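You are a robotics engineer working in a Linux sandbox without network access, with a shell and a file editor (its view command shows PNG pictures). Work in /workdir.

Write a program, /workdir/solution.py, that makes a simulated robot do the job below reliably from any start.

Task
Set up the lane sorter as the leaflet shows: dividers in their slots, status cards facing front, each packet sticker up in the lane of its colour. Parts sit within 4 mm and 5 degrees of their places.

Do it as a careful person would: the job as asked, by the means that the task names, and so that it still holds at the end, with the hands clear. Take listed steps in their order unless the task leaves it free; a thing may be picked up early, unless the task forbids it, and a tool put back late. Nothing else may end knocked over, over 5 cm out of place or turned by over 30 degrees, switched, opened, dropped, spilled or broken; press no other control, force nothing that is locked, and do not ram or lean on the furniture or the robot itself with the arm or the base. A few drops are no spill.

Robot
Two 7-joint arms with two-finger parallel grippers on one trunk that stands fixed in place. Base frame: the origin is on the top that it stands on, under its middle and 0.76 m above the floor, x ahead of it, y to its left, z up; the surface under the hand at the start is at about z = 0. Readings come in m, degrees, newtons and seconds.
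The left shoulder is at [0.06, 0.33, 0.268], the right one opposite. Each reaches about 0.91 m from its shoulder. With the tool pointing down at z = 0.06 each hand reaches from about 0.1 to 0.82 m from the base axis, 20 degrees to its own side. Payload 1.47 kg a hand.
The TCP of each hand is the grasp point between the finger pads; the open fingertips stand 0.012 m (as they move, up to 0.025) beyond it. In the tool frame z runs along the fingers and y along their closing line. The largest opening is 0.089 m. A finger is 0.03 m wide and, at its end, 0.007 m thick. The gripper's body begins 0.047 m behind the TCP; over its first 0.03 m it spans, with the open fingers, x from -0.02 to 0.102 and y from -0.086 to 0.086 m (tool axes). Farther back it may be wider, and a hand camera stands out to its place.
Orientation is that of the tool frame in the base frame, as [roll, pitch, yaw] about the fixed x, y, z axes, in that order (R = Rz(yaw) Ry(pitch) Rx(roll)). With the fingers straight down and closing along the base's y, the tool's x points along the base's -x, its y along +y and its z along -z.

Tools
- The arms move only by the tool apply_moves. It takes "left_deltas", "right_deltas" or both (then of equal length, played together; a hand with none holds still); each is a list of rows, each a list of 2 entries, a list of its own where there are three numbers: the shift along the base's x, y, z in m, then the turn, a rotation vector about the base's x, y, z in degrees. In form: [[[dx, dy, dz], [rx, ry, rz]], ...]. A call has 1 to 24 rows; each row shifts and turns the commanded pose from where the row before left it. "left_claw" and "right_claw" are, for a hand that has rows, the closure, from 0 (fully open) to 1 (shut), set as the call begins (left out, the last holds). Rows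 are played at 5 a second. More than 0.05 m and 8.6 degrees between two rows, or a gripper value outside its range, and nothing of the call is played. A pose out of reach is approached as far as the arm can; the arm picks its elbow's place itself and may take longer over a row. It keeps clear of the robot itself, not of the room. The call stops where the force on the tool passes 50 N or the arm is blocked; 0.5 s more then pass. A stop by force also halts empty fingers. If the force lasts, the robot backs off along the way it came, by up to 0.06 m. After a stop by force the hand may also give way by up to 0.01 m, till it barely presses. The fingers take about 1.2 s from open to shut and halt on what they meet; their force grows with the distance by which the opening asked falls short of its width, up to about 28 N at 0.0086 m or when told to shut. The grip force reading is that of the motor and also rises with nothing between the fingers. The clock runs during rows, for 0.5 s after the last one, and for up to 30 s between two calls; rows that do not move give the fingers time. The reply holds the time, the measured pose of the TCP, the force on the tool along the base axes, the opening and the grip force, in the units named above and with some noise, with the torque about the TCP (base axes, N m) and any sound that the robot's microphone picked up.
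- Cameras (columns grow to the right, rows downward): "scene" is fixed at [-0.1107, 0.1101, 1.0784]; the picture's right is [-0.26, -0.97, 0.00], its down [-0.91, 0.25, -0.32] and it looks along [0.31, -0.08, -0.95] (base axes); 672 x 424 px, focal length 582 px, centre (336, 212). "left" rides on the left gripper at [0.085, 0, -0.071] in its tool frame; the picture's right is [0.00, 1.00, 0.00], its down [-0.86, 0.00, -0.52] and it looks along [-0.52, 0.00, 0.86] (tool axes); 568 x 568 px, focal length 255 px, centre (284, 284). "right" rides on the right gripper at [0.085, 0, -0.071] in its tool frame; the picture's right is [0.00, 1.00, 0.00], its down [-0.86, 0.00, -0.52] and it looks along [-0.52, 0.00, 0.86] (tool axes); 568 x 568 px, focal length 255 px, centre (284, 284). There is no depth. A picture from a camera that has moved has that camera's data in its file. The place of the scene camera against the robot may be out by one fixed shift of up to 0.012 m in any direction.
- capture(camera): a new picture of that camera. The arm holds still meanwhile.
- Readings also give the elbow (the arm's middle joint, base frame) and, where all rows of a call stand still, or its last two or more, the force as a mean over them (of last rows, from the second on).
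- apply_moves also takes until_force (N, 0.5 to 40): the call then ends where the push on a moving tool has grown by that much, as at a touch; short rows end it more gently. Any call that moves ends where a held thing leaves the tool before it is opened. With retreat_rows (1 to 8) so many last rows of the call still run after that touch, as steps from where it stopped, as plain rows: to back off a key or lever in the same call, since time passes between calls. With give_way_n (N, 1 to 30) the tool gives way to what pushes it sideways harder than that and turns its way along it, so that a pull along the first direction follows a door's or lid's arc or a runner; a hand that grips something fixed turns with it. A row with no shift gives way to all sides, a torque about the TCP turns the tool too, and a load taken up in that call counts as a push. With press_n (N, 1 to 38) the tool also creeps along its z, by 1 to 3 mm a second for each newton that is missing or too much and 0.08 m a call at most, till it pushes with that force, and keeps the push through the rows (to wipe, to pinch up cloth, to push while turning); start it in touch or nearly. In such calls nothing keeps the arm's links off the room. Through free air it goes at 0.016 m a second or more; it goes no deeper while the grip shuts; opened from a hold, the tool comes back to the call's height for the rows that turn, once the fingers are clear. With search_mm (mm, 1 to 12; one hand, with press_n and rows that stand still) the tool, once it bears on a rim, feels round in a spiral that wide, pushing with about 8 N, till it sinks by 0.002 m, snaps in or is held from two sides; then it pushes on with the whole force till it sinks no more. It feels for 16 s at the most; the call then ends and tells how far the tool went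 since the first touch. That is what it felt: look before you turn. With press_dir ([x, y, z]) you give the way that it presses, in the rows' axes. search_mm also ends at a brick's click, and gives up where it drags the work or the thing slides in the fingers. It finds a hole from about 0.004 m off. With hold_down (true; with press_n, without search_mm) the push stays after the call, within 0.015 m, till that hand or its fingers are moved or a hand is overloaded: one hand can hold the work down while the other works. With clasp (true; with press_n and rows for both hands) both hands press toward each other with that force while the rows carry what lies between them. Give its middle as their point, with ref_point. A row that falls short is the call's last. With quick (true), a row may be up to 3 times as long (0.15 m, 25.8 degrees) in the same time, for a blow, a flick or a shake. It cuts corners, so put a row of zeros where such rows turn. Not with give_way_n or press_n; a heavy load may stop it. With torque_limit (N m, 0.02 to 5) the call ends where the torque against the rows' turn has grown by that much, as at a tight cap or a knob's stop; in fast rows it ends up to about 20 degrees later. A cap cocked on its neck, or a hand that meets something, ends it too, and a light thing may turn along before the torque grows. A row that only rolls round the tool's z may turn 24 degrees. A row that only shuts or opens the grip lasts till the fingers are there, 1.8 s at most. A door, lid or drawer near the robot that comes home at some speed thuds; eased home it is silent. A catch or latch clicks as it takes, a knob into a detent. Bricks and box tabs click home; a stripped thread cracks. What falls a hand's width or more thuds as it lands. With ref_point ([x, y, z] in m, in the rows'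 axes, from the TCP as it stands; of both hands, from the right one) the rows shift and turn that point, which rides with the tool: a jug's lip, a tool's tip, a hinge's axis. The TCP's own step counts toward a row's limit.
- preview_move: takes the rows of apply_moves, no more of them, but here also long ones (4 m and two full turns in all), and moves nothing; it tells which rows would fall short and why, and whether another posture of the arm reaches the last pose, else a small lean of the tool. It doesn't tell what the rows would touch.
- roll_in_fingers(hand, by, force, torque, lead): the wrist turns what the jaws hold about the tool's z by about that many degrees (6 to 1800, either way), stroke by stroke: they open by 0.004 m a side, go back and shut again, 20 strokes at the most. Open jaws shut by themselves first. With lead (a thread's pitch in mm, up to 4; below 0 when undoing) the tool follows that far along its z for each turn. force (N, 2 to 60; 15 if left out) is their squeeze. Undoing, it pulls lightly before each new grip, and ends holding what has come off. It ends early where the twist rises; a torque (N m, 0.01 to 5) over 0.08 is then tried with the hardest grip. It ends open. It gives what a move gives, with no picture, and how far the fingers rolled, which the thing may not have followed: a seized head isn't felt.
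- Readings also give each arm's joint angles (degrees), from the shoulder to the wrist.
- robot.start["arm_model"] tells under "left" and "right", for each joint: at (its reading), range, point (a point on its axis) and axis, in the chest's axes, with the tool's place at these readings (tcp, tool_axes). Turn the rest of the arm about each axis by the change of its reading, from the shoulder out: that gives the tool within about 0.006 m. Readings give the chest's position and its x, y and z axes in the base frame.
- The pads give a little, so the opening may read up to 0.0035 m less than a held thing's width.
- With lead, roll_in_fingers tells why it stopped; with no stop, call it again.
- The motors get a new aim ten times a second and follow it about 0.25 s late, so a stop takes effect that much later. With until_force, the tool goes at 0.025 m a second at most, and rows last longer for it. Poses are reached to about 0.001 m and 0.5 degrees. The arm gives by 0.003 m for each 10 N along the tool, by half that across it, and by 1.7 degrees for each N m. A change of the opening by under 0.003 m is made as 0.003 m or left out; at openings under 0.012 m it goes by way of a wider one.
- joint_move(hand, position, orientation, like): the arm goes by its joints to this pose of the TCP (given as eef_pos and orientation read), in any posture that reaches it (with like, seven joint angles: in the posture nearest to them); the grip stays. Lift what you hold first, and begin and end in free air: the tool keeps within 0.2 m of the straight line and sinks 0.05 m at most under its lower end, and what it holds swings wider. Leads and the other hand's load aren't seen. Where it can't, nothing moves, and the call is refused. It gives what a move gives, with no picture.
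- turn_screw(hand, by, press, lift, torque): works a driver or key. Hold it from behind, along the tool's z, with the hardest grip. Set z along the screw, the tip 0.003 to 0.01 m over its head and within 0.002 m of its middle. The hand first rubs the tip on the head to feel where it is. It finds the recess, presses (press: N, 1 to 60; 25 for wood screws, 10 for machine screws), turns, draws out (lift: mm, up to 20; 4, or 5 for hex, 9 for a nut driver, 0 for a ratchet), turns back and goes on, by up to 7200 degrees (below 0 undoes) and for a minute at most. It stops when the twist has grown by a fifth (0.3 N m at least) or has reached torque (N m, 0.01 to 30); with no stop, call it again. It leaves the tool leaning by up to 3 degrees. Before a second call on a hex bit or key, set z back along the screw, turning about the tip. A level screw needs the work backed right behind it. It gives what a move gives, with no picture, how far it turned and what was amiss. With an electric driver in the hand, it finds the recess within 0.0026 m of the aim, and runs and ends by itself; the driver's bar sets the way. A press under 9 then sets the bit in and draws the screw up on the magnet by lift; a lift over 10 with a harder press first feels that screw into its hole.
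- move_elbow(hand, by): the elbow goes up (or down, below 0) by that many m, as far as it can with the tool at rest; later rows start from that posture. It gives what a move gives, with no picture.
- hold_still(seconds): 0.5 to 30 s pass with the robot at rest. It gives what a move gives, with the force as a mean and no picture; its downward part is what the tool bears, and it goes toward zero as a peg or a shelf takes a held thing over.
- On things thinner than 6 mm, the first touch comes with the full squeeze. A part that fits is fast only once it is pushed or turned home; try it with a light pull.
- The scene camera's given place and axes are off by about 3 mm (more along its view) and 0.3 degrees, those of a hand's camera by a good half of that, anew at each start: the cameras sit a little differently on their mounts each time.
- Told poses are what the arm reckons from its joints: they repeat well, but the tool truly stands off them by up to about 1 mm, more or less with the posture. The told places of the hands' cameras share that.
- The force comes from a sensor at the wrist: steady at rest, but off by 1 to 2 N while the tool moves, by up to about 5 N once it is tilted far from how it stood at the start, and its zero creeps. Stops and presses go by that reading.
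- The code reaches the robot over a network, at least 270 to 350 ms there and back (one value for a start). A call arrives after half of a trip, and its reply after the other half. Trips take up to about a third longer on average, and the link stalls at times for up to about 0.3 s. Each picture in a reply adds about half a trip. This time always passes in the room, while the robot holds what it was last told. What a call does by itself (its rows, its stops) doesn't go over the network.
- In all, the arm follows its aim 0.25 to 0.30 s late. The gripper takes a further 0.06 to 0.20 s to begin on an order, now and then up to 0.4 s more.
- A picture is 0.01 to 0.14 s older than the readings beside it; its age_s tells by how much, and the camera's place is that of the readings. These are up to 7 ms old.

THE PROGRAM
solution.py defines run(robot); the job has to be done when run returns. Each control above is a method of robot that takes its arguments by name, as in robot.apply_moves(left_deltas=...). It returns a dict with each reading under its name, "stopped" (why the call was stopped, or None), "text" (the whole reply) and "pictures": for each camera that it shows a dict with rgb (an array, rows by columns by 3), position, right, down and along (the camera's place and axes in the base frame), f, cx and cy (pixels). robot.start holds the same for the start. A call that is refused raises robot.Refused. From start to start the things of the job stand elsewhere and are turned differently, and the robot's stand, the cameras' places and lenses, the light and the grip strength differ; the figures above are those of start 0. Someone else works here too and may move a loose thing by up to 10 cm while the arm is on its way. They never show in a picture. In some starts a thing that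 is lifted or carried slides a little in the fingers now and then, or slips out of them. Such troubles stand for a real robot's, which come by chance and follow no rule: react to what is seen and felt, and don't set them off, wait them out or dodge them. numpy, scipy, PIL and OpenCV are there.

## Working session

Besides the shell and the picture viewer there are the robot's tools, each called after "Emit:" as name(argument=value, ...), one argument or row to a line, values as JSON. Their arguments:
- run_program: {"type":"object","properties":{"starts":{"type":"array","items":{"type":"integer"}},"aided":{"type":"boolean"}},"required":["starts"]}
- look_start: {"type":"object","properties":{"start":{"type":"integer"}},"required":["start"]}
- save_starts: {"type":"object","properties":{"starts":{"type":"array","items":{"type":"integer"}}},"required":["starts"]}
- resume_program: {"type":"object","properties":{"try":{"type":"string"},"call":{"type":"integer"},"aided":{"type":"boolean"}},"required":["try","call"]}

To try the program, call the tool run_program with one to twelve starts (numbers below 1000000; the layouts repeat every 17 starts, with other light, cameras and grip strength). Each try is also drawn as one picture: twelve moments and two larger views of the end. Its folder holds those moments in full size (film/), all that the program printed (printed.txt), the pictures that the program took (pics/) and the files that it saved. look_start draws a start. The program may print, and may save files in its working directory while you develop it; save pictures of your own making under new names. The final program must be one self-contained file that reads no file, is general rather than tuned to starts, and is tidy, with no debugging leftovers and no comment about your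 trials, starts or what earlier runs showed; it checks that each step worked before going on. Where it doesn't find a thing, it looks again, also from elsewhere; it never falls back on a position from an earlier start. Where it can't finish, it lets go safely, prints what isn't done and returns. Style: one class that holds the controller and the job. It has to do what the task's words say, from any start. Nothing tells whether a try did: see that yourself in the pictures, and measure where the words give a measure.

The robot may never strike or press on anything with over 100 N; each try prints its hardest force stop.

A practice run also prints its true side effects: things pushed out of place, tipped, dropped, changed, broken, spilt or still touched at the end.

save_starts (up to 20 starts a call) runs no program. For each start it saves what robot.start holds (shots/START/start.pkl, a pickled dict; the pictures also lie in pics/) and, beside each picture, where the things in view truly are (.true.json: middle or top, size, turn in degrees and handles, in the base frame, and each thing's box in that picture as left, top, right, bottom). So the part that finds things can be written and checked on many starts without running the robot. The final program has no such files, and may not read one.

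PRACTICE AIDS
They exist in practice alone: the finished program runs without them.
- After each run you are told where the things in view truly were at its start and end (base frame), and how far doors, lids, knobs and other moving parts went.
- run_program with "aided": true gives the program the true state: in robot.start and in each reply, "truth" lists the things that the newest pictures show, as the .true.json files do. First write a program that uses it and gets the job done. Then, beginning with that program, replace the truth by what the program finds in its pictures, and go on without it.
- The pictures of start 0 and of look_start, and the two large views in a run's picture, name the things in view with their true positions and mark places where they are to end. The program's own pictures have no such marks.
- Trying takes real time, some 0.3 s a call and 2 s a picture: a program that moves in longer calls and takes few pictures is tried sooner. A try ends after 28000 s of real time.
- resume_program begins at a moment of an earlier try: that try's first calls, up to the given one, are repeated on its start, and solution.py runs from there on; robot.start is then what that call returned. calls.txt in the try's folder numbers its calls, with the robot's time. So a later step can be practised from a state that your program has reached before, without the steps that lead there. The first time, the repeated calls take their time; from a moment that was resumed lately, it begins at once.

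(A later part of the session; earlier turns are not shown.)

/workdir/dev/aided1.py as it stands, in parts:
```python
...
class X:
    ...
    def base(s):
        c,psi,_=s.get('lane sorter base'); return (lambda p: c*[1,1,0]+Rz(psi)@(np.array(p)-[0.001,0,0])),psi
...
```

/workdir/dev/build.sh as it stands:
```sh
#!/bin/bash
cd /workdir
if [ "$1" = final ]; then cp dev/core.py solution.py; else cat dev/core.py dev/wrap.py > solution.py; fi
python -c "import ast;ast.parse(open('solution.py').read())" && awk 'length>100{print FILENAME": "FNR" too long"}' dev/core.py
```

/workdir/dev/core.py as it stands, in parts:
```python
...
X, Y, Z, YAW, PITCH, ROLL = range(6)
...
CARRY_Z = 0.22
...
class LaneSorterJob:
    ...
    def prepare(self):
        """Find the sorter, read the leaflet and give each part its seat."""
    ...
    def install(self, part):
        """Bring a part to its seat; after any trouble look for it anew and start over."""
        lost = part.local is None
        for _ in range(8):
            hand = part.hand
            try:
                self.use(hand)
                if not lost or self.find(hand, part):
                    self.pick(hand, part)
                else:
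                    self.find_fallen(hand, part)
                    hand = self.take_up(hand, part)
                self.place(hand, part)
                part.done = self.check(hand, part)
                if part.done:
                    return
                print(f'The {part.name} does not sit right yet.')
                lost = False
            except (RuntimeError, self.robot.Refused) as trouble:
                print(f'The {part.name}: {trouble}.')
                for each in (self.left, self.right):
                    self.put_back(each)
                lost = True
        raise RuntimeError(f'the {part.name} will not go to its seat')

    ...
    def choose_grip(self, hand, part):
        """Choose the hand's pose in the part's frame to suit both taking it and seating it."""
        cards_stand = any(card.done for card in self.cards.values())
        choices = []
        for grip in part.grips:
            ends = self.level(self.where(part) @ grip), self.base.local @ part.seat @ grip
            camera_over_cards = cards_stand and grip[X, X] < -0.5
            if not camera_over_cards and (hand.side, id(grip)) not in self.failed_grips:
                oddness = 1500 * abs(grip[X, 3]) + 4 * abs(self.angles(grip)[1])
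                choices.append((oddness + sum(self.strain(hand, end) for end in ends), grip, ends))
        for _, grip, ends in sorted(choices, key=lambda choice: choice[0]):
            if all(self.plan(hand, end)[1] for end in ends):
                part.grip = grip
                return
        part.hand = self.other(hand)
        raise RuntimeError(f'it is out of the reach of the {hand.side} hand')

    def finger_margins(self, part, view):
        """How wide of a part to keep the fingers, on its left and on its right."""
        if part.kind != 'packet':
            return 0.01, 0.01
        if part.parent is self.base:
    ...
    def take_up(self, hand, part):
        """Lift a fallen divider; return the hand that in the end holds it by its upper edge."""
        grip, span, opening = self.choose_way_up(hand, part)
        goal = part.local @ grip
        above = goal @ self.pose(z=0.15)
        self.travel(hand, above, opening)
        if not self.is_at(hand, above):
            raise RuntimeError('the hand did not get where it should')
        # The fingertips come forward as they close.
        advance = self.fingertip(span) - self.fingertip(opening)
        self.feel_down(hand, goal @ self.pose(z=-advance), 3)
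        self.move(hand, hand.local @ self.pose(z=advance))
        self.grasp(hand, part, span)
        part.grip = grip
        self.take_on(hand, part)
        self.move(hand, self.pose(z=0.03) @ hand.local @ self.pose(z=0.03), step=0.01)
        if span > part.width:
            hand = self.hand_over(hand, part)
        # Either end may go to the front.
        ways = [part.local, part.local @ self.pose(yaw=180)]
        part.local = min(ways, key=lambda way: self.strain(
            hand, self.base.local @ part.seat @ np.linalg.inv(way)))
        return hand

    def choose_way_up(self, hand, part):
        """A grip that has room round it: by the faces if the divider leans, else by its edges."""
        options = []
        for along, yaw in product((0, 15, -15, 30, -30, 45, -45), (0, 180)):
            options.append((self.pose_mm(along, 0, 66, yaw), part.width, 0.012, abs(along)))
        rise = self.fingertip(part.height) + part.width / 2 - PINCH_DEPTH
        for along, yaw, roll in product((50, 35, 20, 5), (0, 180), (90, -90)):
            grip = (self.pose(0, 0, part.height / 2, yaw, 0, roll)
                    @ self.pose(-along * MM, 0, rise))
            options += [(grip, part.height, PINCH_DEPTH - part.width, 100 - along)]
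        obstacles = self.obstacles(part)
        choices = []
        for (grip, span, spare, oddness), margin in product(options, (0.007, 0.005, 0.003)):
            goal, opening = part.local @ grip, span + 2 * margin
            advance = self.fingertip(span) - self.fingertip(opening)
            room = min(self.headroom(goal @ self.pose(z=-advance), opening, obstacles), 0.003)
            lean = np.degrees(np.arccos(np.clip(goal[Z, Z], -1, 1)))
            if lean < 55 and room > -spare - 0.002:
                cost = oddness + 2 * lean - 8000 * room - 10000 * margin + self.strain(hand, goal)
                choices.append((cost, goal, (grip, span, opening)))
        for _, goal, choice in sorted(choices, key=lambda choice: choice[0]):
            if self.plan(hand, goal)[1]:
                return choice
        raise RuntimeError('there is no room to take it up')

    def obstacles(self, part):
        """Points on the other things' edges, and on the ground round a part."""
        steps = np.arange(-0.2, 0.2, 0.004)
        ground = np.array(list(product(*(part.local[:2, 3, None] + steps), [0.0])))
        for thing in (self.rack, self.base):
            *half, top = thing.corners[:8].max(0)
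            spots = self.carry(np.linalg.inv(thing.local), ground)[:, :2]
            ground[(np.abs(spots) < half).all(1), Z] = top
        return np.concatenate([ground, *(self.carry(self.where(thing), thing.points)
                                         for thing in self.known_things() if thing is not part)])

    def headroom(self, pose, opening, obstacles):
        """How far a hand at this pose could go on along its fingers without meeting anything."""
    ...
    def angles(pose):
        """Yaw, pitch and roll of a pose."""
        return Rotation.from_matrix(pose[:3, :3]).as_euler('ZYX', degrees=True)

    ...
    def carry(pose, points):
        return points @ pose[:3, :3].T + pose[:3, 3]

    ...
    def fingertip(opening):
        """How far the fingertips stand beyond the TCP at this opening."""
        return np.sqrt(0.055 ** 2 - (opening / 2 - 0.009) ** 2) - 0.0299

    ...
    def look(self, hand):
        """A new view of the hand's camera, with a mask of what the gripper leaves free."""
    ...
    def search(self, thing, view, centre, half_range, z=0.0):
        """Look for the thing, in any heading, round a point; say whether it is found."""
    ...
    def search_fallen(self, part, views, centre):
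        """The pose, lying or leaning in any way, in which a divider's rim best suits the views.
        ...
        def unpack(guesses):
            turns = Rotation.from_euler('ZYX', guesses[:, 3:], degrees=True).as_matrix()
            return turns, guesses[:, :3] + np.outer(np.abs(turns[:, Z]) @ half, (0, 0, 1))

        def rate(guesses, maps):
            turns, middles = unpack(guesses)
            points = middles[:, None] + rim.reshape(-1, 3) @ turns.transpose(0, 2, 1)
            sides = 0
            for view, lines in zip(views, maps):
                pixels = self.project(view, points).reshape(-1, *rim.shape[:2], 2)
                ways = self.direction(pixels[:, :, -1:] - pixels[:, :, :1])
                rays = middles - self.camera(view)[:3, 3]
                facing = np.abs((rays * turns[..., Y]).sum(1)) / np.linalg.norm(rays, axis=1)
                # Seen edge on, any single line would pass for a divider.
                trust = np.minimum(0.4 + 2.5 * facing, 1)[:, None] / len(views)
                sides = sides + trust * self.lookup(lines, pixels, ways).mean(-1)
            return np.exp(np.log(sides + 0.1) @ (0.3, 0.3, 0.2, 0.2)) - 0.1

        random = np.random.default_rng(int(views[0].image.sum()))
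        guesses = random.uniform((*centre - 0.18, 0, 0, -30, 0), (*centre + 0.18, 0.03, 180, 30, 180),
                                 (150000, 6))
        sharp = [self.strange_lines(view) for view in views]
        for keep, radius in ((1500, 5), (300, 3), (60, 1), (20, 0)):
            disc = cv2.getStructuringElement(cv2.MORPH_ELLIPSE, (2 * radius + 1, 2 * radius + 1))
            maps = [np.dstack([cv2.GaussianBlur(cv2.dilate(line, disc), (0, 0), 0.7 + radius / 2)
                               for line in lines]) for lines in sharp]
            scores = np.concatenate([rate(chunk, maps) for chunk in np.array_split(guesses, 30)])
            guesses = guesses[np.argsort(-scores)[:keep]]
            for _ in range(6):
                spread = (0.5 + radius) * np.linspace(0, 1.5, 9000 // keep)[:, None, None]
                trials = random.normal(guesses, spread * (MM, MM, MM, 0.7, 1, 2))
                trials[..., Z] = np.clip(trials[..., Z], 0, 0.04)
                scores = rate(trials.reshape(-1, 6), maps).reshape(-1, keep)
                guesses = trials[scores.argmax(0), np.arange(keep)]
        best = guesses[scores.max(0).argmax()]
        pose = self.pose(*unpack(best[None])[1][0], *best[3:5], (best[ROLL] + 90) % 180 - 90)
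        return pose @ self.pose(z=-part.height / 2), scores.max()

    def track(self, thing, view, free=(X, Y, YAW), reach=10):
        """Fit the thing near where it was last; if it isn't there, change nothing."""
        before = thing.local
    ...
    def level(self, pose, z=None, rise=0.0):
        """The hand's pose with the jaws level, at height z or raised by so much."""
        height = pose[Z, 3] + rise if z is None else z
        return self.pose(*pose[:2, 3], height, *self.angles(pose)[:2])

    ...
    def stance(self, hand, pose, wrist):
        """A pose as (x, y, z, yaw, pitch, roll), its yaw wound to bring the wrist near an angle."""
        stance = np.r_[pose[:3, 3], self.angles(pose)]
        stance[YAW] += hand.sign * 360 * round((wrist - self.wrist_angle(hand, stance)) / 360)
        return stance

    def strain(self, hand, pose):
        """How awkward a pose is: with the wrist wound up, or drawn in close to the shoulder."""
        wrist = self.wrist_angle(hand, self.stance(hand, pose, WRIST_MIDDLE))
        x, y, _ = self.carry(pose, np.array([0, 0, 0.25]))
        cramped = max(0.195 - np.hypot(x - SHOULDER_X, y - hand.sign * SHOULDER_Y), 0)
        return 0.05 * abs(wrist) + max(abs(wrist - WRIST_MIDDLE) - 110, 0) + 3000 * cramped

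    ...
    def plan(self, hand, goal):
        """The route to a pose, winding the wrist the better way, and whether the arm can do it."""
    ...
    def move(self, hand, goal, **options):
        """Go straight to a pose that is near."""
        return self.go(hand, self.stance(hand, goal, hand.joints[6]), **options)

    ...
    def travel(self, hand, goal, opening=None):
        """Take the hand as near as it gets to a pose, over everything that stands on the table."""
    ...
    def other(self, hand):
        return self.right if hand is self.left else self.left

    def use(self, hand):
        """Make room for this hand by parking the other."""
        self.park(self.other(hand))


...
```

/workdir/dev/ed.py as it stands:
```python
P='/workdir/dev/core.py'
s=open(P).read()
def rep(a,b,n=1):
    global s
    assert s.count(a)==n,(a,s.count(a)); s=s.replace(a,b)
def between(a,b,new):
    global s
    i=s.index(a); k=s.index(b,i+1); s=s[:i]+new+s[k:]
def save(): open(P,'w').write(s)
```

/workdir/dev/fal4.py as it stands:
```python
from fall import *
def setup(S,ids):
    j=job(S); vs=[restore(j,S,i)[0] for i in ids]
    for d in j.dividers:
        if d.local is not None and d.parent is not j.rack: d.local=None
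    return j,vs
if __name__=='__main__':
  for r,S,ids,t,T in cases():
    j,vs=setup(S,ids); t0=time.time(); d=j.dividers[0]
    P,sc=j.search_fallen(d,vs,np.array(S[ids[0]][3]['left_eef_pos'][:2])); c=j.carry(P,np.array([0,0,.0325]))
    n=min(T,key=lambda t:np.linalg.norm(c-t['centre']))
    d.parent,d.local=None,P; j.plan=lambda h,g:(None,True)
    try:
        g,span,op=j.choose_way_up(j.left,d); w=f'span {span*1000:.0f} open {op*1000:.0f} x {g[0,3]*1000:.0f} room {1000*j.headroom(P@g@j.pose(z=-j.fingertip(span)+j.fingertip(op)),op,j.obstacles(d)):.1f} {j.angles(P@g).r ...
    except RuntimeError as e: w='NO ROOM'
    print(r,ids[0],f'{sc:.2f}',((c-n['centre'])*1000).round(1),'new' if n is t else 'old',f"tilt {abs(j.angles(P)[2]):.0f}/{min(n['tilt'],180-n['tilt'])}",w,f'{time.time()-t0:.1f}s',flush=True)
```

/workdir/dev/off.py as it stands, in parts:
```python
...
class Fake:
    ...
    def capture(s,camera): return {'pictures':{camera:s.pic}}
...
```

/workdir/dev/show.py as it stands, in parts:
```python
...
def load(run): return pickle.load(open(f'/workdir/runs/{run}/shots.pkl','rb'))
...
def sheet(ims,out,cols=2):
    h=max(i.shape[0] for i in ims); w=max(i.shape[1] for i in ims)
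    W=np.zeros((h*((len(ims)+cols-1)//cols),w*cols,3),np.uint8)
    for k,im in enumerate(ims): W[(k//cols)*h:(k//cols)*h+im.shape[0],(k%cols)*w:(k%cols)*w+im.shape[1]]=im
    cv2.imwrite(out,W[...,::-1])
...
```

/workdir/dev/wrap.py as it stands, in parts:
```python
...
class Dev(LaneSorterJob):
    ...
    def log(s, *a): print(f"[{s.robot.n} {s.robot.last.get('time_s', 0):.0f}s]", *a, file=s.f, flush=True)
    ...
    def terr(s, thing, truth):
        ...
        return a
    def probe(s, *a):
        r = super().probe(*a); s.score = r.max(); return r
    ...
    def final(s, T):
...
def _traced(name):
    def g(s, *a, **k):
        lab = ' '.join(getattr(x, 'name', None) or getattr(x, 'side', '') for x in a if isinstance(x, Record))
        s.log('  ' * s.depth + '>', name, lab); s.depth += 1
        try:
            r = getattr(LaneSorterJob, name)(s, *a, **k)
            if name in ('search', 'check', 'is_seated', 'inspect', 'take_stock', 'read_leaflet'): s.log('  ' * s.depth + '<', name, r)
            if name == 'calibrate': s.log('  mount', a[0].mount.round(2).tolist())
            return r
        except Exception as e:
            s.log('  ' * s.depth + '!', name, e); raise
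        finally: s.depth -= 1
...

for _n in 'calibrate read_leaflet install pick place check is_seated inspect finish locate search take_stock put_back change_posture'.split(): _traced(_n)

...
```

```bash
cd /workdir/dev; python - <<'E'
import ed; from ed import *
rep("""        best = guesses[scores.max(0).argmax()]
        pose = self.pose(*unpack(best[None])[1][0], *best[3:5], (best[ROLL] + 90) % 180 - 90)
""","""        best = guesses[scores.max(0).argmax()]
        yaw, pitch, roll = best[YAW], best[PITCH], (best[ROLL] + 90) % 180 - 90
        # An edge that is all but level lies on something level.
        pose = self.pose(*unpack(best[None])[1][0], yaw, pitch if abs(pitch) > 3 else 0,
                         roll if abs(roll) < 86 else 90)
""")
rep("room > -spare - 0.002:","room > -spare - 0.003:")
rep("""        guesses = random.uniform((*centre - 0.18, 0, 0, -30, 0), (*centre + 0.18, 0.03, 180, 30, 180),
                                 (150000, 6))
""","""        guesses = random.uniform((*centre - 0.18, 0, 0, -30, 0),
                                 (*centre + 0.18, 0.03, 180, 30, 180), (150000, 6))
""")
save()
s=open('wrap.py').read()
s=s.replace("put_back change_posture'","put_back change_posture find_fallen take_up hand_over'").replace("'inspect', 'take_stock',","'inspect',")
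s=s.replace("    def probe(s, *a):","""    def search_fallen(s, part, views, centre):
        P, sc = super().search_fallen(part, views, centre); k = part.parent, part.local; part.parent, part.local = None, P
        T = [t for v in views for t in v.truth or []]
        s.log('  ' * s.depth, f'fallen #{views[0].index} {sc:.2f}', s.carry(np.linalg.inv(s.base.local) @ P, np.array([0, 0, .0325])) * 1000, s.angles(np.linalg.inv(s.base.local) @ P), s.terr(part, T).rsplit(' ', 1)[0]); part.parent, part.local = k
        return P, sc
    def choose_way_up(s, hand, part):
        g, span, op = super().choose_way_up(hand, part); s.log('  ' * s.depth, f'way span {span*1000:.0f} open {op*1000:.0f} x {g[0,3]*1000:.0f}'); return g, span, op
    def probe(s, *a):""")
open('wrap.py','w').write(s)
E
cat > drop2.py <<'E'

class Drop(Dev):
    LO, HI = 0.55, 1.0
    def place(s, h, part):
        if part.kind == 'divider' and part.name not in s.dropped:
            s.dropped.add(part.name); rng = s.rng
            a = s.level(h.local, CARRY_Z); b = s.level(s.base.local @ part.seat @ part.grip, CARRY_Z); f = rng.uniform(s.LO, s.HI)
            sa = s.stance(h, a, h.joints[6]); sb = s.stance(h, b, h.joints[6]); g = s.pose(*(sa + f * (sb - sa)))
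            s.travel(h, g); s.move(h, g @ s.pose(0, 0, 0, 0, rng.uniform(-20, 20), rng.uniform(-10, 10)))
            s.log('DROP', part.name, round(f, 2)); s.move(h, s.pose(y=-0.03) @ g, opening=0.03)
        super().place(h, part)
    def grasp(s, hand, part, span):
        try: super().grasp(hand, part, span)
        finally:
            if span > 0.06 or s.other(hand).load is not None: s.look(hand)
    def hand_over(s, giver, part):
        t = super().hand_over(giver, part); v = s.look(t); s.log('  in hand', s.terr(part, v.truth)); return t
    def run(s):
        s.rng = np.random.default_rng(int(s.robot.start['pictures']['left']['rgb'].sum()) + SEED); s.dropped = set()
        try:
            s.prepare()
            for d in s.dividers: s.install(d)
            s.robot.capture(camera='scene'); s.parts = s.dividers; s.final(s.robot.truth)
        except RuntimeError as e: print('Stopped', e)
        except Exception:
            s.log(traceback.format_exc()); print(traceback.format_exc()[-600:])
        finally:
            pickle.dump(s.shots, open('shots.pkl', 'wb'))


SEED = 0


def run(robot):
    Drop(robot).run()
E
./build.sh; cd ..; cat dev/core.py dev/wrap.py dev/drop2.py > solution.py
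```

```text
(no output)
```

Emit:
run_program(
  starts=[2,7],
  aided=true,
)

```text
start 2: the program ran to its end; ended at 733 s after 447 calls; force stops 0; side effects: none; picture: runs/019_start2/film.png
truly, at the start (base frame, m): lane sorter base middle [0.278, -0.149, 0.053], turned -83.0 degrees; short lane divider middle [0.273, 0.308, 0.042], turned -91.0 degrees; short lane divider middle [0.273, 0.263, 0.042], turned -91.0 degrees; short lane divider middle [0.272, 0.218, 0.042], turned -91.0 degrees; yellow status card middle [0.246, 0.145, 0.039], turned -91.0 degrees; blue status card middle [0.346, 0.144, 0.039], turned -91.0 degrees; green status card middle [0.196, 0.146, 0.039], turned -91.0 degrees; red status card middle [0.296, 0.144, 0.039], turned -91.0 degrees; yellow-stickered packet middle [0.457, -0.522, 0.024], turned -87.0 degrees; blue-stickered packet middle [0.297, -0.444, 0.02], turned -87.0 degrees; green-stickered packet middle [0.301, -0.53, 0.022], turned -87.0 degrees; red-stickered packet middle [0.452, -0.436, 0.027], turned -87.0 degrees; lane sorter leaflet middle [0.526, -0.121, 0.133], turned -95.0 degrees; packet tray middle [0.377, -0.483, 0.007], turned -87.0 degrees; status card middle [0.602, 0.279, 0.033], turned -91.0 degrees; divider rack middle [0.272, 0.213, 0.014], turned -91.0 degrees
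truly, at the end (base frame, m): lane sorter base middle [0.278, -0.149, 0.053], turned -83.0 degrees; short lane divider middle [0.273, 0.308, 0.042], turned -91.0 degrees; short lane divider middle [0.273, 0.263, 0.042], turned -91.0 degrees; short lane divider middle [0.286, -0.11, 0.087], turned -82.0 degrees; yellow status card middle [0.246, 0.145, 0.039], turned -91.0 degrees; blue status card middle [0.346, 0.144, 0.039], turned -91.0 degrees; green status card middle [0.196, 0.146, 0.039], turned -91.0 degrees; red status card middle [0.296, 0.144, 0.039], turned -91.0 degrees; yellow-stickered packet middle [0.457, -0.522, 0.024], turned -87.0 degrees; blue-stickered packet middle [0.297, -0.444, 0.02], turned -87.0 degrees; green-stickered packet middle [0.301, -0.53, 0.022], turned -87.0 degrees; red-stickered packet middle [0.452, -0.436, 0.027], turned -87.0 degrees; lane sorter leaflet middle [0.526, -0.121, 0.133], turned -95.0 degrees; packet tray middle [0.377, -0.483, 0.007], turned -87.0 degrees; status card middle [0.388, -0.685, 0.033], turned -90.0 degrees; status card middle [0.188, -0.685, 0.033], turned -90.0 degrees
Lanes from left to right: yellow, blue, green, red
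The divider 1: it slipped out of the fingers.
The divider 1: there is no room to take it up.
The divider 1: there is no room to take it up.
The divider 1: there is no room to take it up.
The divider 1: there is no room to take it up.
The divider 1: there is no room to take it up.
The divider 1: there is no room to take it up.
The divider 1: there is no room to take it up.
Stopped the divider 1 will not go to its seat

start 7: the program ran to its end; ended at 510 s after 471 calls; force stops 0; side effects: none; picture: runs/019_start7/film.png
truly, at the start (base frame, m): lane sorter base middle [0.364, -0.039, 0.053], turned -95.0 degrees; short lane divider middle [0.34, 0.405, 0.042], turned -90.0 degrees; short lane divider middle [0.34, 0.36, 0.042], turned -90.0 degrees; short lane divider middle [0.34, 0.315, 0.042], turned -90.0 degrees; yellow status card middle [0.315, 0.242, 0.039], turned -90.0 degrees; blue status card middle [0.415, 0.242, 0.039], turned -90.0 degrees; green status card middle [0.265, 0.242, 0.039], turned -90.0 degrees; red status card middle [0.365, 0.242, 0.039], turned -90.0 degrees; yellow-stickered packet middle [0.428, -0.419, 0.024], turned -81.0 degrees; blue-stickered packet middle [0.261, -0.357, 0.02], turned -81.0 degrees; green-stickered packet middle [0.274, -0.442, 0.022], turned -81.0 degrees; red-stickered packet middle [0.415, -0.333, 0.027], turned -81.0 degrees; divider rack middle [0.34, 0.31, 0.014], turned -90.0 degrees; lane sorter leaflet middle [0.581, -0.03, 0.133], turned -90.0 degrees; status card middle [0.652, 0.378, 0.033], turned -91.0 degrees; left end divider middle [0.495, 0.494, 0.045], turned -91.0 degrees
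truly, at the end (base frame, m): lane sorter base middle [0.364, -0.039, 0.053], turned -95.0 degrees; short lane divider middle [0.34, 0.405, 0.042], turned -90.0 degrees; short lane divider middle [0.34, 0.36, 0.042], turned -90.0 degrees; short lane divider middle [0.356, -0.116, 0.04], turned -88.0 degrees; yellow status card middle [0.315, 0.242, 0.039], turned -90.0 degrees; blue status card middle [0.415, 0.242, 0.039], turned -90.0 degrees; green status card middle [0.265, 0.242, 0.039], turned -90.0 degrees; red status card middle [0.365, 0.242, 0.039], turned -90.0 degrees; yellow-stickered packet middle [0.428, -0.419, 0.024], turned -81.0 degrees; blue-stickered packet middle [0.261, -0.357, 0.02], turned -81.0 degrees; green-stickered packet middle [0.274, -0.442, 0.022], turned -81.0 degrees; red-stickered packet middle [0.415, -0.333, 0.027], turned -81.0 degrees; lane sorter leaflet middle [0.581, -0.03, 0.133], turned -90.0 degrees; status card middle [0.238, -0.585, 0.033], turned -90.0 degrees; packet tray middle [0.345, -0.388, 0.007], turned -81.0 degrees; in-progress sign stand middle [0.299, -0.585, 0.026], turned -90.0 degrees
Lanes from left to right: yellow, blue, green, red
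The divider 1: it slipped out of the fingers.
The divider 1: there is no room to take it up.
The divider 1: there is no room to take it up.
The divider 1: there is no room to take it up.
The divider 1: there is no room to take it up.
The divider 1: there is no room to take it up.
The divider 1: there is no room to take it up.
The divider 1: there is no room to take it up.
Stopped the divider 1 will not go to its seat
```

```bash
cd /workdir; for r in 2 7; do grep -E 'DROP|fallen #|way span' runs/019_start$r/log.txt | cut -c1-160 | head -7; done; python - <<'E'
import sys; sys.path.insert(0,'dev')
from rp import *
import re
ims=[]
for r in (2,7):
    S=load(f'019_start{r}'); i=int(re.search(r'fallen #(\d+)',open(f'runs/019_start{r}/log.txt').read())[1])
    print([t for t in S[i][4] if t['name']=='short lane divider' and t['centre'][1]<0.1])
    for k in range(3): ims.append(np.ascontiguousarray(gam(S[i+k][2]['rgb'],0.8)[:400][::-1,::-1]))
sheet(ims,'/workdir/view/a.png',3)
E
```

```text
[66 114s] DROP divider 1 0.69
[102 168s]      fallen #18 0.43 [ 165.  -136.7   39.5] [78.   0.  28.4] err [-139.1 -184.5   45.6]
[123 196s]      fallen #21 0.62 [191.8  21.4  55.1] [74.1  3.4 32.3] err [  34.6 -164.2   68.6]
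[135 216s]      fallen #24 0.49 [189.2   4.5  62.9] [ 71.7 -11.9  31.4] err [  17.4 -166.    68.3]
[170 270s]      fallen #32 0.50 [ 157.2 -126.3   54.5] [77.2 -8.3 28.9] err [-132.  -160.9   73.3]
[182 292s]      fallen #35 0.51 [ 161.7 -106.8   61.2] [77.6 -0.  28.4] err [-109.7 -166.3   60.6]
[214 343s]      fallen #43 0.51 [189.5  15.8  48.1] [74.5  5.1 33.1] err [  29.1 -166.4   65. ]
[66 101s] DROP divider 1 0.97
[102 152s]      fallen #18 0.50 [  0.4 -77.8  40.6] [ 4.6  0.  45.3] err [1.4 0.3 0.6]
[158 206s]      fallen #26 0.50 [  0.3 -77.2  39. ] [ 4.8  0.  45.1] err [ 1.2 -0.7 -0.7]
[217 267s]      fallen #34 0.50 [  0.6 -77.6  39.8] [-175.     0.   -45.3] err [-1.5  0.2 -0.1]
[273 323s]      fallen #42 0.51 [ -0.  -77.6  39.2] [-175.     0.   -44.9] err [-0.8  0.6 -0.4]
[332 385s]      fallen #50 0.52 [  0.  -77.9  39.6] [ 4.8  0.  45. ] err [ 0.5 -0.4 -0.2]
[388 438s]      fallen #58 0.49 [ -0.  -77.5  39.4] [ 4.9  0.  44.7] err [ 0.5 -0.4 -0.4]
[{'name': 'short lane divider', 'centre': [0.286, -0.11, 0.087], 'size': [0.003, 0.158, 0.065], 'yaw': -82.0, 'tilt': 38, 'foot_top_z': [0.012, 0.161]}]
[{'name': 'short lane divider', 'centre': [0.356, -0.116, 0.04], 'size': [0.003, 0.158, 0.065], 'yaw': -88.0, 'tilt': 45, 'foot_top_z': [0.014, 0.065]}]
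```

View /workdir/view/a.png

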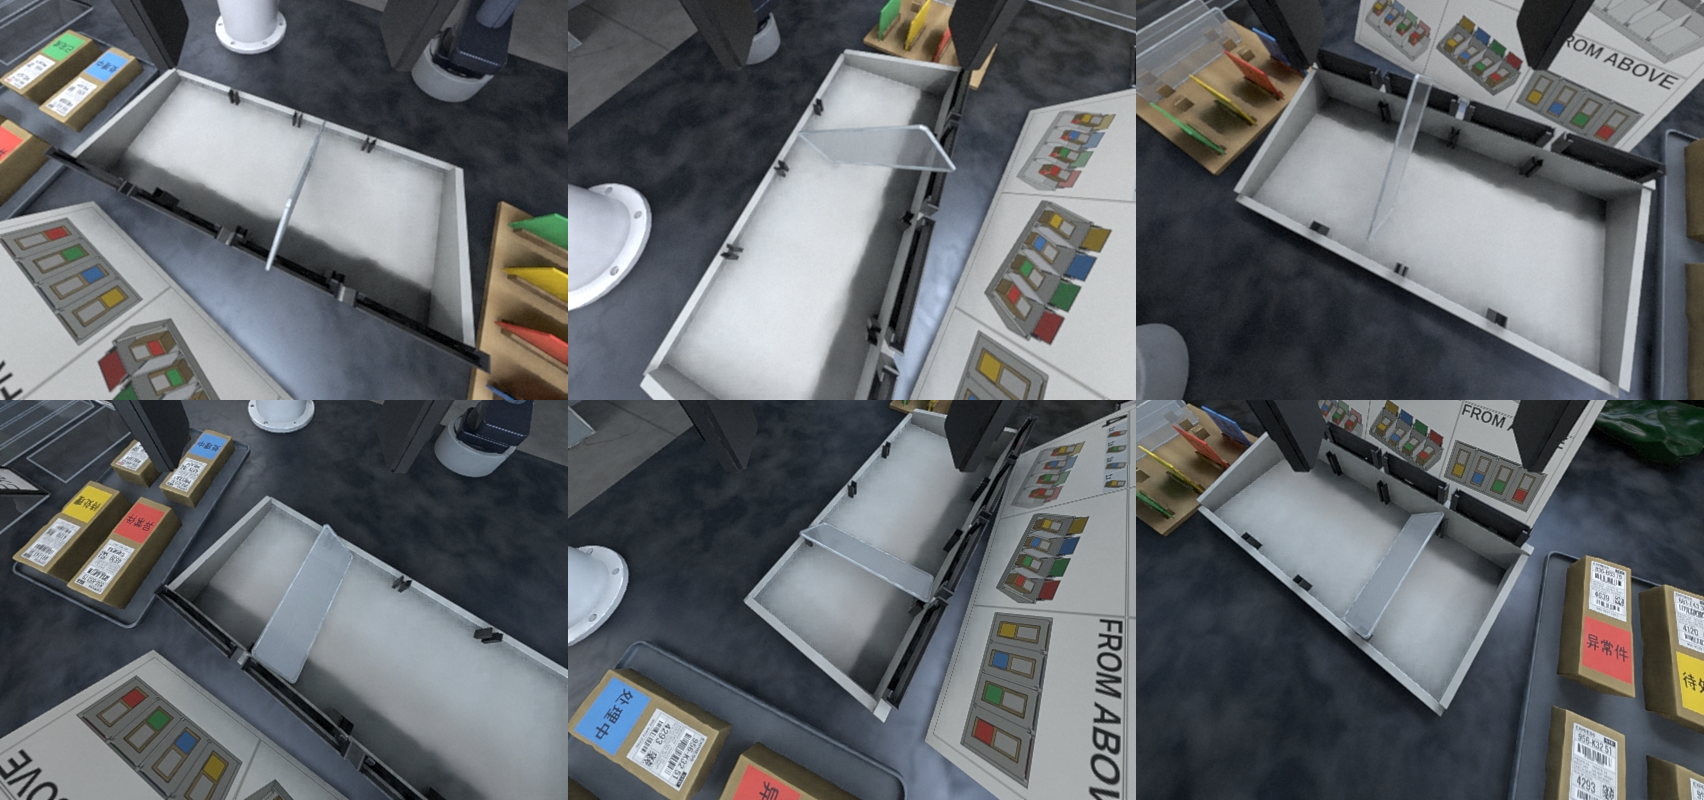

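```bash
cd /workdir; grep PREVIEW runs/019_start7/log.txt | head -2 | cut -c1-360; cd dev; python - <<'E'
import ed; from ed import *
rep("""        grip, span, opening = self.choose_way_up(hand, part)
""","""        hand, grip, span, opening = self.choose_way_up(hand, part)
""")
between("        choices = []\n        for (grip, span, spare","    def obstacles(",'''        choices = []
        for (grip, span, spare, oddness), margin in product(options, (0.007, 0.005, 0.003)):
            goal, opening = part.local @ grip, span + 2 * margin
            advance = self.fingertip(span) - self.fingertip(opening)
            room = min(self.headroom(goal @ self.pose(z=-advance), opening, obstacles), 0.003)
            lean = np.degrees(np.arccos(np.clip(goal[Z, Z], -1, 1)))
            if lean < 55 and room > -spare - 0.003:
                cost = oddness + 2 * lean - 8000 * room - 10000 * margin
                choices.append((cost, goal, (grip, span, opening)))
        for hand in (hand, self.other(hand)) if choices else ():
            self.use(hand)
            choices.sort(key=lambda choice: choice[0] + self.strain(hand, choice[1]))
            for _, goal, choice in choices[:12]:
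                if all(self.plan(hand, goal @ self.pose(z=back))[1] for back in (0, 0.15)):
                    return hand, *choice
        raise RuntimeError('there is no room to take it up')

''')
rep("""            hand = part.hand
            try:
""","""            hand = chosen = part.hand
            try:
""")
rep("""                lost = True
""","""                lost = part.hand is chosen or part.local is None
""")
rep("""            hand, self.base.local @ part.seat @ np.linalg.inv(way)))
""","""            hand, self.base.local @ part.seat @ np.linalg.inv(way)))
        part.grip = np.linalg.inv(part.local)
""")
rep("""            return np.exp(np.log(sides + 0.1) @ (0.3, 0.3, 0.2, 0.2)) - 0.1
""","""            off_leaflet = self.carry(np.linalg.inv(self.leaflet.local), middles)[:, X] < 0
            return off_leaflet * (np.exp(np.log(sides + 0.1) @ (0.3, 0.3, 0.2, 0.2)) - 0.1)
""")
rep("""(*centre - 0.18, 0, 0, -30, 0),
                                 (*centre + 0.18, 0.03, 180, 30, 180), (150000, 6))""","""(*centre - 0.18, 0, 0, -45, 0),
                                 (*centre + 0.18, 0.03, 180, 45, 180), (300000, 6))""")
save()
s=open('wrap.py').read()
s=s.replace("g, span, op = super().choose_way_up(hand, part); s.log('  ' * s.depth, f'way span","h, g, span, op = super().choose_way_up(hand, part); s.log('  ' * s.depth, f'way {h.side} span").replace("return g, span, op","return h, g, span, op")
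open('wrap.py','w').write(s)
s=open('fal4.py').read()
s=s.replace("g,span,op=j.choose","j.use=lambda h:None; h,g,span,op=j.choose"); open('fal4.py','w').write(s)
E
python - <<'E'
from fal4 import *
S=load('019_start2'); j,vs=setup(S,[18,19,20]); d=j.dividers[0]
P,sc=j.search_fallen(d,vs,np.array(S[18][3]['left_eef_pos'][:2])); print(sc,j.carry(P,np.array([0,0,.0325]))*1000,j.angles(P))
E
./build.sh; cd ..; cat dev/core.py dev/wrap.py dev/drop2.py > solution.py; sed -i 's/for _ in range(8):/for _ in range(4):/' solution.py
```

```text
[103 152s] PREVIEW left hand would fall short: row 1, 2 (row 1: the arm is stretched; short by 0.008 m and 14.0 degrees; no clear posture reaches the last pose from here; it does with the tool turned by [-15.0, 0.0, 0.0] degrees about the base axes)
[104 152s] PREVIEW left hand would fall short: row 1, 2 (row 1: the arm is stretched; short by 0.006 m and 11.0 degrees; another posture of the arm reaches the last pose)
0.4136819112641261 [ 287.62 -110.36   84.43] [  8.95 -40.71  -1.55]
```

Emit:
run_program(
  starts=[2,7,3],
  aided=true,
)

```text
start 2: the program ran to its end; ended at 591 s after 366 calls; force stops 0; side effects: none; picture: runs/020_start2/film.png
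truly, at the start (base frame, m): lane sorter base middle [0.278, -0.149, 0.053], turned -83.0 degrees; short lane divider middle [0.273, 0.308, 0.042], turned -91.0 degrees; short lane divider middle [0.273, 0.263, 0.042], turned -91.0 degrees; short lane divider middle [0.272, 0.218, 0.042], turned -91.0 degrees; yellow status card middle [0.246, 0.145, 0.039], turned -91.0 degrees; blue status card middle [0.346, 0.144, 0.039], turned -91.0 degrees; green status card middle [0.196, 0.146, 0.039], turned -91.0 degrees; red status card middle [0.296, 0.144, 0.039], turned -91.0 degrees; yellow-stickered packet middle [0.457, -0.522, 0.024], turned -87.0 degrees; blue-stickered packet middle [0.297, -0.444, 0.02], turned -87.0 degrees; green-stickered packet middle [0.301, -0.53, 0.022], turned -87.0 degrees; red-stickered packet middle [0.452, -0.436, 0.027], turned -87.0 degrees; lane sorter leaflet middle [0.526, -0.121, 0.133], turned -95.0 degrees; packet tray middle [0.377, -0.483, 0.007], turned -87.0 degrees; status card middle [0.602, 0.279, 0.033], turned -91.0 degrees; divider rack middle [0.272, 0.213, 0.014], turned -91.0 degrees
truly, at the end (base frame, m): lane sorter base middle [0.278, -0.149, 0.053], turned -83.0 degrees; short lane divider middle [0.259, 0.071, 0.028], turned -85.0 degrees; short lane divider middle [0.277, -0.149, 0.047], turned 97.0 degrees; short lane divider middle [0.289, -0.244, 0.047], turned 97.0 degrees; yellow status card middle [0.246, 0.145, 0.039], turned -91.0 degrees; blue status card middle [0.346, 0.144, 0.039], turned -91.0 degrees; green status card middle [0.196, 0.146, 0.039], turned -91.0 degrees; red status card middle [0.296, 0.144, 0.039], turned -91.0 degrees; yellow-stickered packet middle [0.457, -0.522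, 0.024], turned -87.0 degrees; blue-stickered packet middle [0.297, -0.444, 0.02], turned -87.0 degrees; green-stickered packet middle [0.301, -0.53, 0.022], turned -87.0 degrees; red-stickered packet middle [0.452, -0.436, 0.027], turned -87.0 degrees; divider rack middle [0.272, 0.213, 0.014], turned -91.0 degrees; left end divider middle [0.445, 0.394, 0.045], turned -91.0 degrees; packet tray middle [0.377, -0.483, 0.007], turned -87.0 degrees; status card middle [0.388, -0.685, 0.033], turned -90.0 degrees
Lanes from left to right: yellow, blue, green, red
The divider 1: it slipped out of the fingers.
The divider 2: it slipped out of the fingers.
The divider 2 did not come to rest in its seat; lifting it again.
The divider 3: it slipped out of the fingers.
The divider 3: it is not where it was.
The divider 3: it is not where it was.
The divider 3: it is not where it was.
Stopped the divider 3 will not go to its seat

start 7: the program ran to its end; ended at 517 s after 354 calls; force stops 0; side effects: none; picture: runs/020_start7/film.png
truly, at the start (base frame, m): lane sorter base middle [0.364, -0.039, 0.053], turned -95.0 degrees; short lane divider middle [0.34, 0.405, 0.042], turned -90.0 degrees; short lane divider middle [0.34, 0.36, 0.042], turned -90.0 degrees; short lane divider middle [0.34, 0.315, 0.042], turned -90.0 degrees; yellow status card middle [0.315, 0.242, 0.039], turned -90.0 degrees; blue status card middle [0.415, 0.242, 0.039], turned -90.0 degrees; green status card middle [0.265, 0.242, 0.039], turned -90.0 degrees; red status card middle [0.365, 0.242, 0.039], turned -90.0 degrees; yellow-stickered packet middle [0.428, -0.419, 0.024], turned -81.0 degrees; blue-stickered packet middle [0.261, -0.357, 0.02], turned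 -81.0 degrees; green-stickered packet middle [0.274, -0.442, 0.022], turned -81.0 degrees; red-stickered packet middle [0.415, -0.333, 0.027], turned -81.0 degrees; divider rack middle [0.34, 0.31, 0.014], turned -90.0 degrees; lane sorter leaflet middle [0.581, -0.03, 0.133], turned -90.0 degrees; status card middle [0.652, 0.378, 0.033], turned -91.0 degrees; left end divider middle [0.495, 0.494, 0.045], turned -91.0 degrees
truly, at the end (base frame, m): lane sorter base middle [0.364, -0.039, 0.053], turned -95.0 degrees; short lane divider middle [0.373, 0.083, 0.047], turned -94.0 degrees; short lane divider middle [0.364, -0.039, 0.047], turned -95.0 degrees; short lane divider middle [0.355, -0.133, 0.047], turned 85.0 degrees; yellow status card middle [0.315, 0.242, 0.039], turned -90.0 degrees; blue status card middle [0.415, 0.242, 0.039], turned -90.0 degrees; green status card middle [0.265, 0.242, 0.039], turned -90.0 degrees; red status card middle [0.365, 0.242, 0.039], turned -90.0 degrees; yellow-stickered packet middle [0.428, -0.419, 0.024], turned -81.0 degrees; blue-stickered packet middle [0.261, -0.357, 0.02], turned -81.0 degrees; green-stickered packet middle [0.274, -0.442, 0.022], turned -81.0 degrees; red-stickered packet middle [0.415, -0.333, 0.027], turned -81.0 degrees; divider rack middle [0.34, 0.31, 0.014], turned -90.0 degrees; left end divider middle [0.495, 0.494, 0.045], turned -91.0 degrees; status card middle [0.652, 0.378, 0.033], turned -91.0 degrees; status card middle [0.238, -0.585, 0.033], turned -90.0 degrees
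Lanes from left to right: yellow, blue, green, red
The divider 1: it slipped out of the fingers.
The divider 2: it slipped out of the fingers.
The divider 3: it slipped out of the fingers.
The divider 3: it is not where it was.
The divider 3: it is not where it was.
The divider 3: it is not where it was.
Stopped the divider 3 will not go to its seat

start 3: the program ran to its end; ended at 566 s after 351 calls; force stops 0; side effects: none; picture: runs/020_start3/film.png
truly, at the start (base frame, m): lane sorter base middle [0.314, 0.071, 0.053], turned -85.0 degrees; short lane divider middle [0.34, 0.505, 0.042], turned -90.0 degrees; short lane divider middle [0.34, 0.46, 0.042], turned -90.0 degrees; short lane divider middle [0.34, 0.415, 0.042], turned -90.0 degrees; yellow status card middle [0.315, 0.342, 0.039], turned -90.0 degrees; blue status card middle [0.415, 0.342, 0.039], turned -90.0 degrees; green status card middle [0.265, 0.342, 0.039], turned -90.0 degrees; red status card middle [0.365, 0.342, 0.039], turned -90.0 degrees; yellow-stickered packet middle [0.462, -0.339, 0.024], turned -97.0 degrees; blue-stickered packet middle [0.318, -0.235, 0.02], turned -97.0 degrees; green-stickered packet middle [0.308, -0.321, 0.022], turned -97.0 degrees; red-stickered packet middle [0.473, -0.254, 0.027], turned -97.0 degrees; lane sorter leaflet middle [0.549, 0.065, 0.133], turned -88.0 degrees; divider rack middle [0.34, 0.41, 0.014], turned -90.0 degrees; left end divider middle [0.495, 0.594, 0.045], turned -91.0 degrees; status card middle [0.652, 0.479, 0.033], turned -91.0 degrees
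truly, at the end (base frame, m): lane sorter base middle [0.314, 0.071, 0.053], turned -85.0 degrees; short lane divider middle [0.316, 0.279, 0.069], turned -56.0 degrees; short lane divider middle [0.314, 0.071, 0.047], turned 95.0 degrees; short lane divider middle [0.322, -0.024, 0.047], turned 95.0 degrees; yellow status card middle [0.313, 0.346, 0.039], turned -90.0 degrees; blue status card middle [0.415, 0.342, 0.039], turned -90.0 degrees; green status card middle [0.263, 0.341, 0.039], turned -90.0 degrees; red status card middle [0.366, 0.341, 0.039], turned -90.0 degrees; yellow-stickered packet middle [0.462, -0.339, 0.024], turned -97.0 degrees; blue-stickered packet middle [0.318, -0.235, 0.02], turned -97.0 degrees; green-stickered packet middle [0.308, -0.321, 0.022], turned -97.0 degrees; red-stickered packet middle [0.473, -0.254, 0.027], turned -97.0 degrees; divider rack middle [0.34, 0.409, 0.014], turned -90.0 degrees; left end divider middle [0.495, 0.594, 0.045], turned -91.0 degrees; status card middle [0.652, 0.479, 0.033], turned -91.0 degrees; status card middle [0.238, -0.485, 0.033], turned -90.0 degrees
Lanes from left to right: yellow, blue, green, red
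The divider 1: it slipped out of the fingers.
The divider 2: it slipped out of the fingers.
The divider 3: it slipped out of the fingers.
The divider 3: it is not where it was.
The divider 3: it is not where it was.
The divider 3: it is not where it was.
Stopped the divider 3 will not go to its seat
```

```bash
cd /workdir; for r in 2 7 3; do echo == $r; grep -E 'DROP|fallen #|way |in hand|posture' runs/020_start$r/log.txt | cut -c1-130; sed -n '/DROP divider 3/,$p' runs/020_start$r/log.txt | grep -E 'fit.*divider 3' | head -5 | cut -c1-120; done; sed -n '/> hand_over/,/in hand/p' runs/020_start3/log.txt | head -20 | cut -c1-200
```

```text
== 2
[66 112s] DROP divider 1 0.56
[99 160s]      fallen #18 0.73 [-54.6  72.4  34.7] [  2.    7.3 -72.4] err [-0.1  0.2 -0.3]
[111 182s]      fallen #21 0.72 [-54.5  72.8  34.4] [  1.7   7.1 -74.5] err [-0.1  0.7  0. ]
[113 182s]      way left span 65 open 79 x -5
[140 239s]   in hand err [-1.3  0.1  0. ] 0.2
[178 295s] DROP divider 2 0.6
[197 327s]     > change_posture left
[214 352s]      fallen #38 0.70 [-32.4  82.7  16.3] [101.1  -0.   90. ] err [-0.5  0.3  0.6]
[226 375s]      fallen #41 0.69 [-32.2  83.1  16.8] [101.  -0.  90.] err [-0.2  0.8  0.7]
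[228 375s]      way left span 65 open 79 x -50
[255 430s]   in hand err [ 0.3  1.  -0.2] 0.6
[299 493s] DROP divider 3 0.58
[308 510s]      fit #54 divider 3 0.08 d [8.1 9.6 0.  7.4 0.  0. ] err [ 52.  241.   13.5] 2.0
[308 510s]      fit #54 divider 3 0.01 d [ 6.6 -6.8  0.  -8.7  0.   0. ] err [ -9.  185.1  13.5] -14.1
[308 510s]      fit #54 divider 3 0.06 d [ 0.2 -5.9  0.  -0.1  0.   0. ] err [ 12.4 140.3  13.5] -5.5
[312 514s]      fit #55 divider 3 0.07 d [ 16.2 -13.2   0.   -0.1   0.    0. ] err [ 27.6 223.4  13.5] -5.7
[312 514s]      fit #55 divider 3 0.03 d [ 5.3 -9.7  0.   1.5  0.   0. ] err [ 22.  181.3  13.5] -4.1
== 7
[69 104s] DROP divider 1 0.97
[100 149s]     > change_posture left
[105 155s]      fallen #19 0.53 [ -0.8 -80.9  39.9] [-175.6    0.   -37.6] err [ 0.8  0.1 -1.4]
[107 155s] PREVIEW left hand would fall short: row 1, 2 (row 1: the arm is stretched; short by 0.04 m and 22.0 degrees; no clear p
[109 155s] PREVIEW left hand would fall short: row 1, 2 (row 1: the arm is stretched; short by 0.039 m and 22.0 degrees; no clear 
[110 155s] PREVIEW left hand would fall short: row 1 (row 1: the arm is stretched; short by 0.003 m and 4.0 degrees; another postu
[112 155s] PREVIEW left hand would fall short: row 1, 2 (row 1: the arm is stretched; short by 0.04 m and 22.0 degrees; no clear p
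[114 155s] PREVIEW left hand would fall short: row 2, 3 (row 2: the arm is stretched; short by 0.019 m and 33.0 degrees; no clear 
[116 155s] PREVIEW left hand would fall short: row 1, 2 (row 1: the arm is stretched; short by 0.04 m and 21.0 degrees; no clear p
[117 155s] PREVIEW left hand would fall short: row 1, 2 (row 1: the arm is stretched; short by 0.007 m and 7.0 degrees; another po
[119 155s] PREVIEW left hand would fall short: row 1, 2 (row 1: the arm is stretched; short by 0.039 m and 22.0 degrees; no clear 
[120 155s] PREVIEW left hand would fall short: row 1 (row 1: the arm is stretched; short by 0.003 m and 4.0 degrees; another postu
[122 155s] PREVIEW left hand would fall short: row 1, 2 (row 1: the arm is stretched; short by 0.04 m and 22.0 degrees; no clear p
[124 155s] PREVIEW left hand would fall short: row 2, 3 (row 2: the arm is stretched; short by 0.02 m and 32.0 degrees; no clear p
[126 155s] PREVIEW left hand would fall short: row 1, 2 (row 1: the arm is stretched; short by 0.04 m and 20.0 degrees; no clear p
[130 171s]      way right span 3 open 17 x 0
[177 247s] DROP divider 2 0.79
[210 293s]      fallen #33 0.76 [-21.7 108.3  30.9] [ 6.3 12.2 90. ] err [-0.1 -0.2  0. ]
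[222 315s]      fallen #36 0.69 [-21.9 107.5  31.7] [ 6.2 11.4 90. ] err [-0.1  0.7  0.8]
[224 315s]      way left span 65 open 79 x -50
[249 368s]   in hand err [-0.3  0.1  0.2] 179.1
[287 424s] DROP divider 3 0.89
[296 440s]      fit #49 divider 3 0.06 d [ 6.2 12.   0.   8.4  0.   0. ] err [ 23.3 334.1  -5.5] 12.5
[296 440s]      fit #49 divider 3 0.01 d [ 0.2 -5.3  0.  -8.2  0.   0. ] err [-69.8 264.4  -5.5] -4.0
[296 440s]      fit #49 divider 3 0.05 d [ 1.6 -3.4  0.  -1.9  0.   0. ] err [-37.7 227.4  -5.5] 2.2
[300 444s]      fit #50 divider 3 0.06 d [  9.9 -13.1   0.   -0.    0.    0. ] err [-21.5 308.6  -5.5] 4.2
[300 444s]      fit #50 divider 3 0.04 d [ -1.3 -10.4   0.    2.4   0.    0. ] err [-21.7 267.5  -5.5] 6.5
== 3
[65 104s] DROP divider 1 0.92
[98 154s]      fallen #18 0.70 [-17.5 -90.6  31.3] [-6.6 10.3 90. ] err [0.6 0.4 0.3]
[100 154s]      way left span 65 open 79 x -50
[126 209s]   in hand err [-0.1 -0.4  0.3] 0.2
[140 233s]     > change_posture right
[167 271s] DROP divider 2 0.56
[200 320s]      fallen #35 0.65 [-116.7   67.9   25.7] [ 38.4 -18.9  90. ] err [-1.4 -0.9  2.2]
[212 343s]      fallen #38 0.74 [-116.1   67.5   26.5] [ 38.3 -19.   90. ] err [-0.5 -0.4  2.1]
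[214 343s]      way left span 65 open 79 x 50
[243 404s]   in hand err [ 0.6 -0.3  1.1] 0.3
[245 410s]     > change_posture right
[284 466s] DROP divider 3 0.6
[293 483s]      fit #51 divider 3 0.14 d [ 6.1 12.5  0.   7.9  0.   0. ] err [ 64.7 230.3 -27.5] -25.5
[293 483s]      fit #51 divider 3 0.01 d [ 1.1 -8.   0.  -6.5  0.   0. ] err [  7.8 173.5 -27.5] -39.9
[293 483s]      fit #51 divider 3 0.06 d [ 0.5 -4.7  0.  -1.1  0.   0. ] err [ 24.1 130.3 -27.5] -34.6
[297 488s]      fit #52 divider 3 0.03 d [  8.6 -13.1   0.   -3.9   0.    0. ] err [ 20.5 213.8 -27.5] -37.4
[297 488s]      fit #52 divider 3 0.04 d [ -5.1 -10.6   0.    1.8   0.    0. ] err [ 26.5 168.6 -27.5] -31.7
[110 177s]     > hand_over left divider 1
[112 179s]        go l [263. -21. 220.  -1.  10.   0.] off [ 0.   0.4 -0.2] gap 64.8 F [ 0.1  0.3 -0.4] q [  15   -9   39  125   14   69 -134] ez 0.56 [ 4 30]  
[113 185s]        go l [340.   0. 270. 180.   0.  45.] off [-0.1  1.5  0.5] gap 64.8 F [ 0.   0.7 -0.4] q [  1 -30  30 145  69  57  -8] ez 0.54 [-4 30]  
[115 190s]        go r [ 290. -116.  370.    0.   -0.   45.] off [-0.2  0.6  1. ] gap 30.1 F [ 0.3  0.2 -0.4] q [  47  -56  -20  148   23   62 -156] ez 0.47 [ -7 -49]  
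[117 197s]        go r [290. -32. 285.   0.  -0.  45.] off [-0.7  0.7  1.2] gap 30.1 F [ 0.2  0.3 -0.3] q [  57  -43  -16  157   35   38 -162] ez 0.52 [ -1 -47]  
[118 199s]        go r [289. -31. 286.   0.  -0.  45.] off [-0.4 -0.9 -1.4] gap 3.2 F [ 0.6 -2.5 -0.4] q [  57  -43  -17  157   35   38 -162] ez 0.52 [ -1 -47]  
[121 203s]        go l [340.   2. 271. 180.  -0.  45.] off [ 0.1 -1.3 -0.8] gap 82.9 F [0.1 0.8 0.2] q [  1 -29  30 144  68  57  -7] ez 0.55 [-4 30]  
[122 204s]        go l [340.  71. 341. 180.  -0.  45.] off [ 0.1  1.3 -0.3] gap 82.9 F [ 0.1  0.7 -0.1] q [ -2 -38  17 141  57  74  -4] ez 0.53 [-8 30]  
[124 208s]        go l [300. 500. 400. 170.   0.   0.] off [ 0.4 -0.5  0.7] gap 82.9 F [0.1 0.2 0.1] q [-17 -34 -12 118  -6  96 -37] ez 0.54 [-5 30]  
[126 209s]   in hand err [-0.1 -0.4  0.3] 0.2
[226 373s]     > hand_over left divider 2
[228 375s]        go l [218. 150. 220. 223.  19.   0.] off [ 0.1 -0.1 -0.7] gap 65.3 F [ 0.3  0.4 -0.2] q [ 29 -52  31 156   5  73  90] ez 0.48 [-13  40]  
[229 376s]        go l [260. 150. 220. 223.  19.   0.] off [ 0.1 -0.8  0.6] gap 65.3 F [ 0.1  0.4 -0.2] q [ 23 -46  29 154   2  67  87] ez 0.50 [-11  37]  
[230 379s]        go l [340.   0. 270. 180.   0.  45.] off [0.  0.6 0. ] gap 65.3 F [ 0.2  0.9 -0.3] q [ 68 -29 -27 148  39  33  11] ez 0.55 [ 4 43]  
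[232 385s]        go r [ 290. -117.  370.    0.    0.   45.] off [-0.8 -0.6 -0.1] gap 30.1 F [ 0.1  0.8 -0.5] q [ 114 -102  -40  145  -49   83  -93] ez 0.24 [ 21 -58]  
[234 392s]        go r [290. -33. 284.   0.   0.  45.] off [-0.9 -0.1  0.1] gap 30.1 F [-0.1  0.1 -0.7] q [116 -97 -59 153 -66  65 -88] ez 0.26 [ 23 -57]  
[235 394s]        go r [289. -33. 284.  -0.   0.  45.] off [ 0.1  0.1 -0.1] gap 3.2 F [0.6 1.5 0.1] q [116 -97 -59 153 -66  65 -88] ez 0.26 [ 23 -57]  
[238 397s]        go l [340.   0. 270. 180.   0.  45.] off [0. 0. 0.] gap 82.9 F [0.5 0.9 0.2] q [ 68 -29 -27 148  39  33  11] ez 0.55 [ 4 43]  
[239 399s]        go l [340.  71. 340. 180.   0.  45.] off [-0.4  0.6 -0.4] gap 82.9 F [0.4 0.8 0.1] q [ 55 -42 -25 145  27  50  19] ez 0.52 [-1 47]  
[241 402s]        go l [300. 500. 400. 170.   0.   0.] off [-0.1 -0.9  1.4] gap 82.9 F [ 0.3  0.2 -0.3] q [ 36 -51 -37 116 -29 107  -8] ez 0.48 [-8 47]  
```

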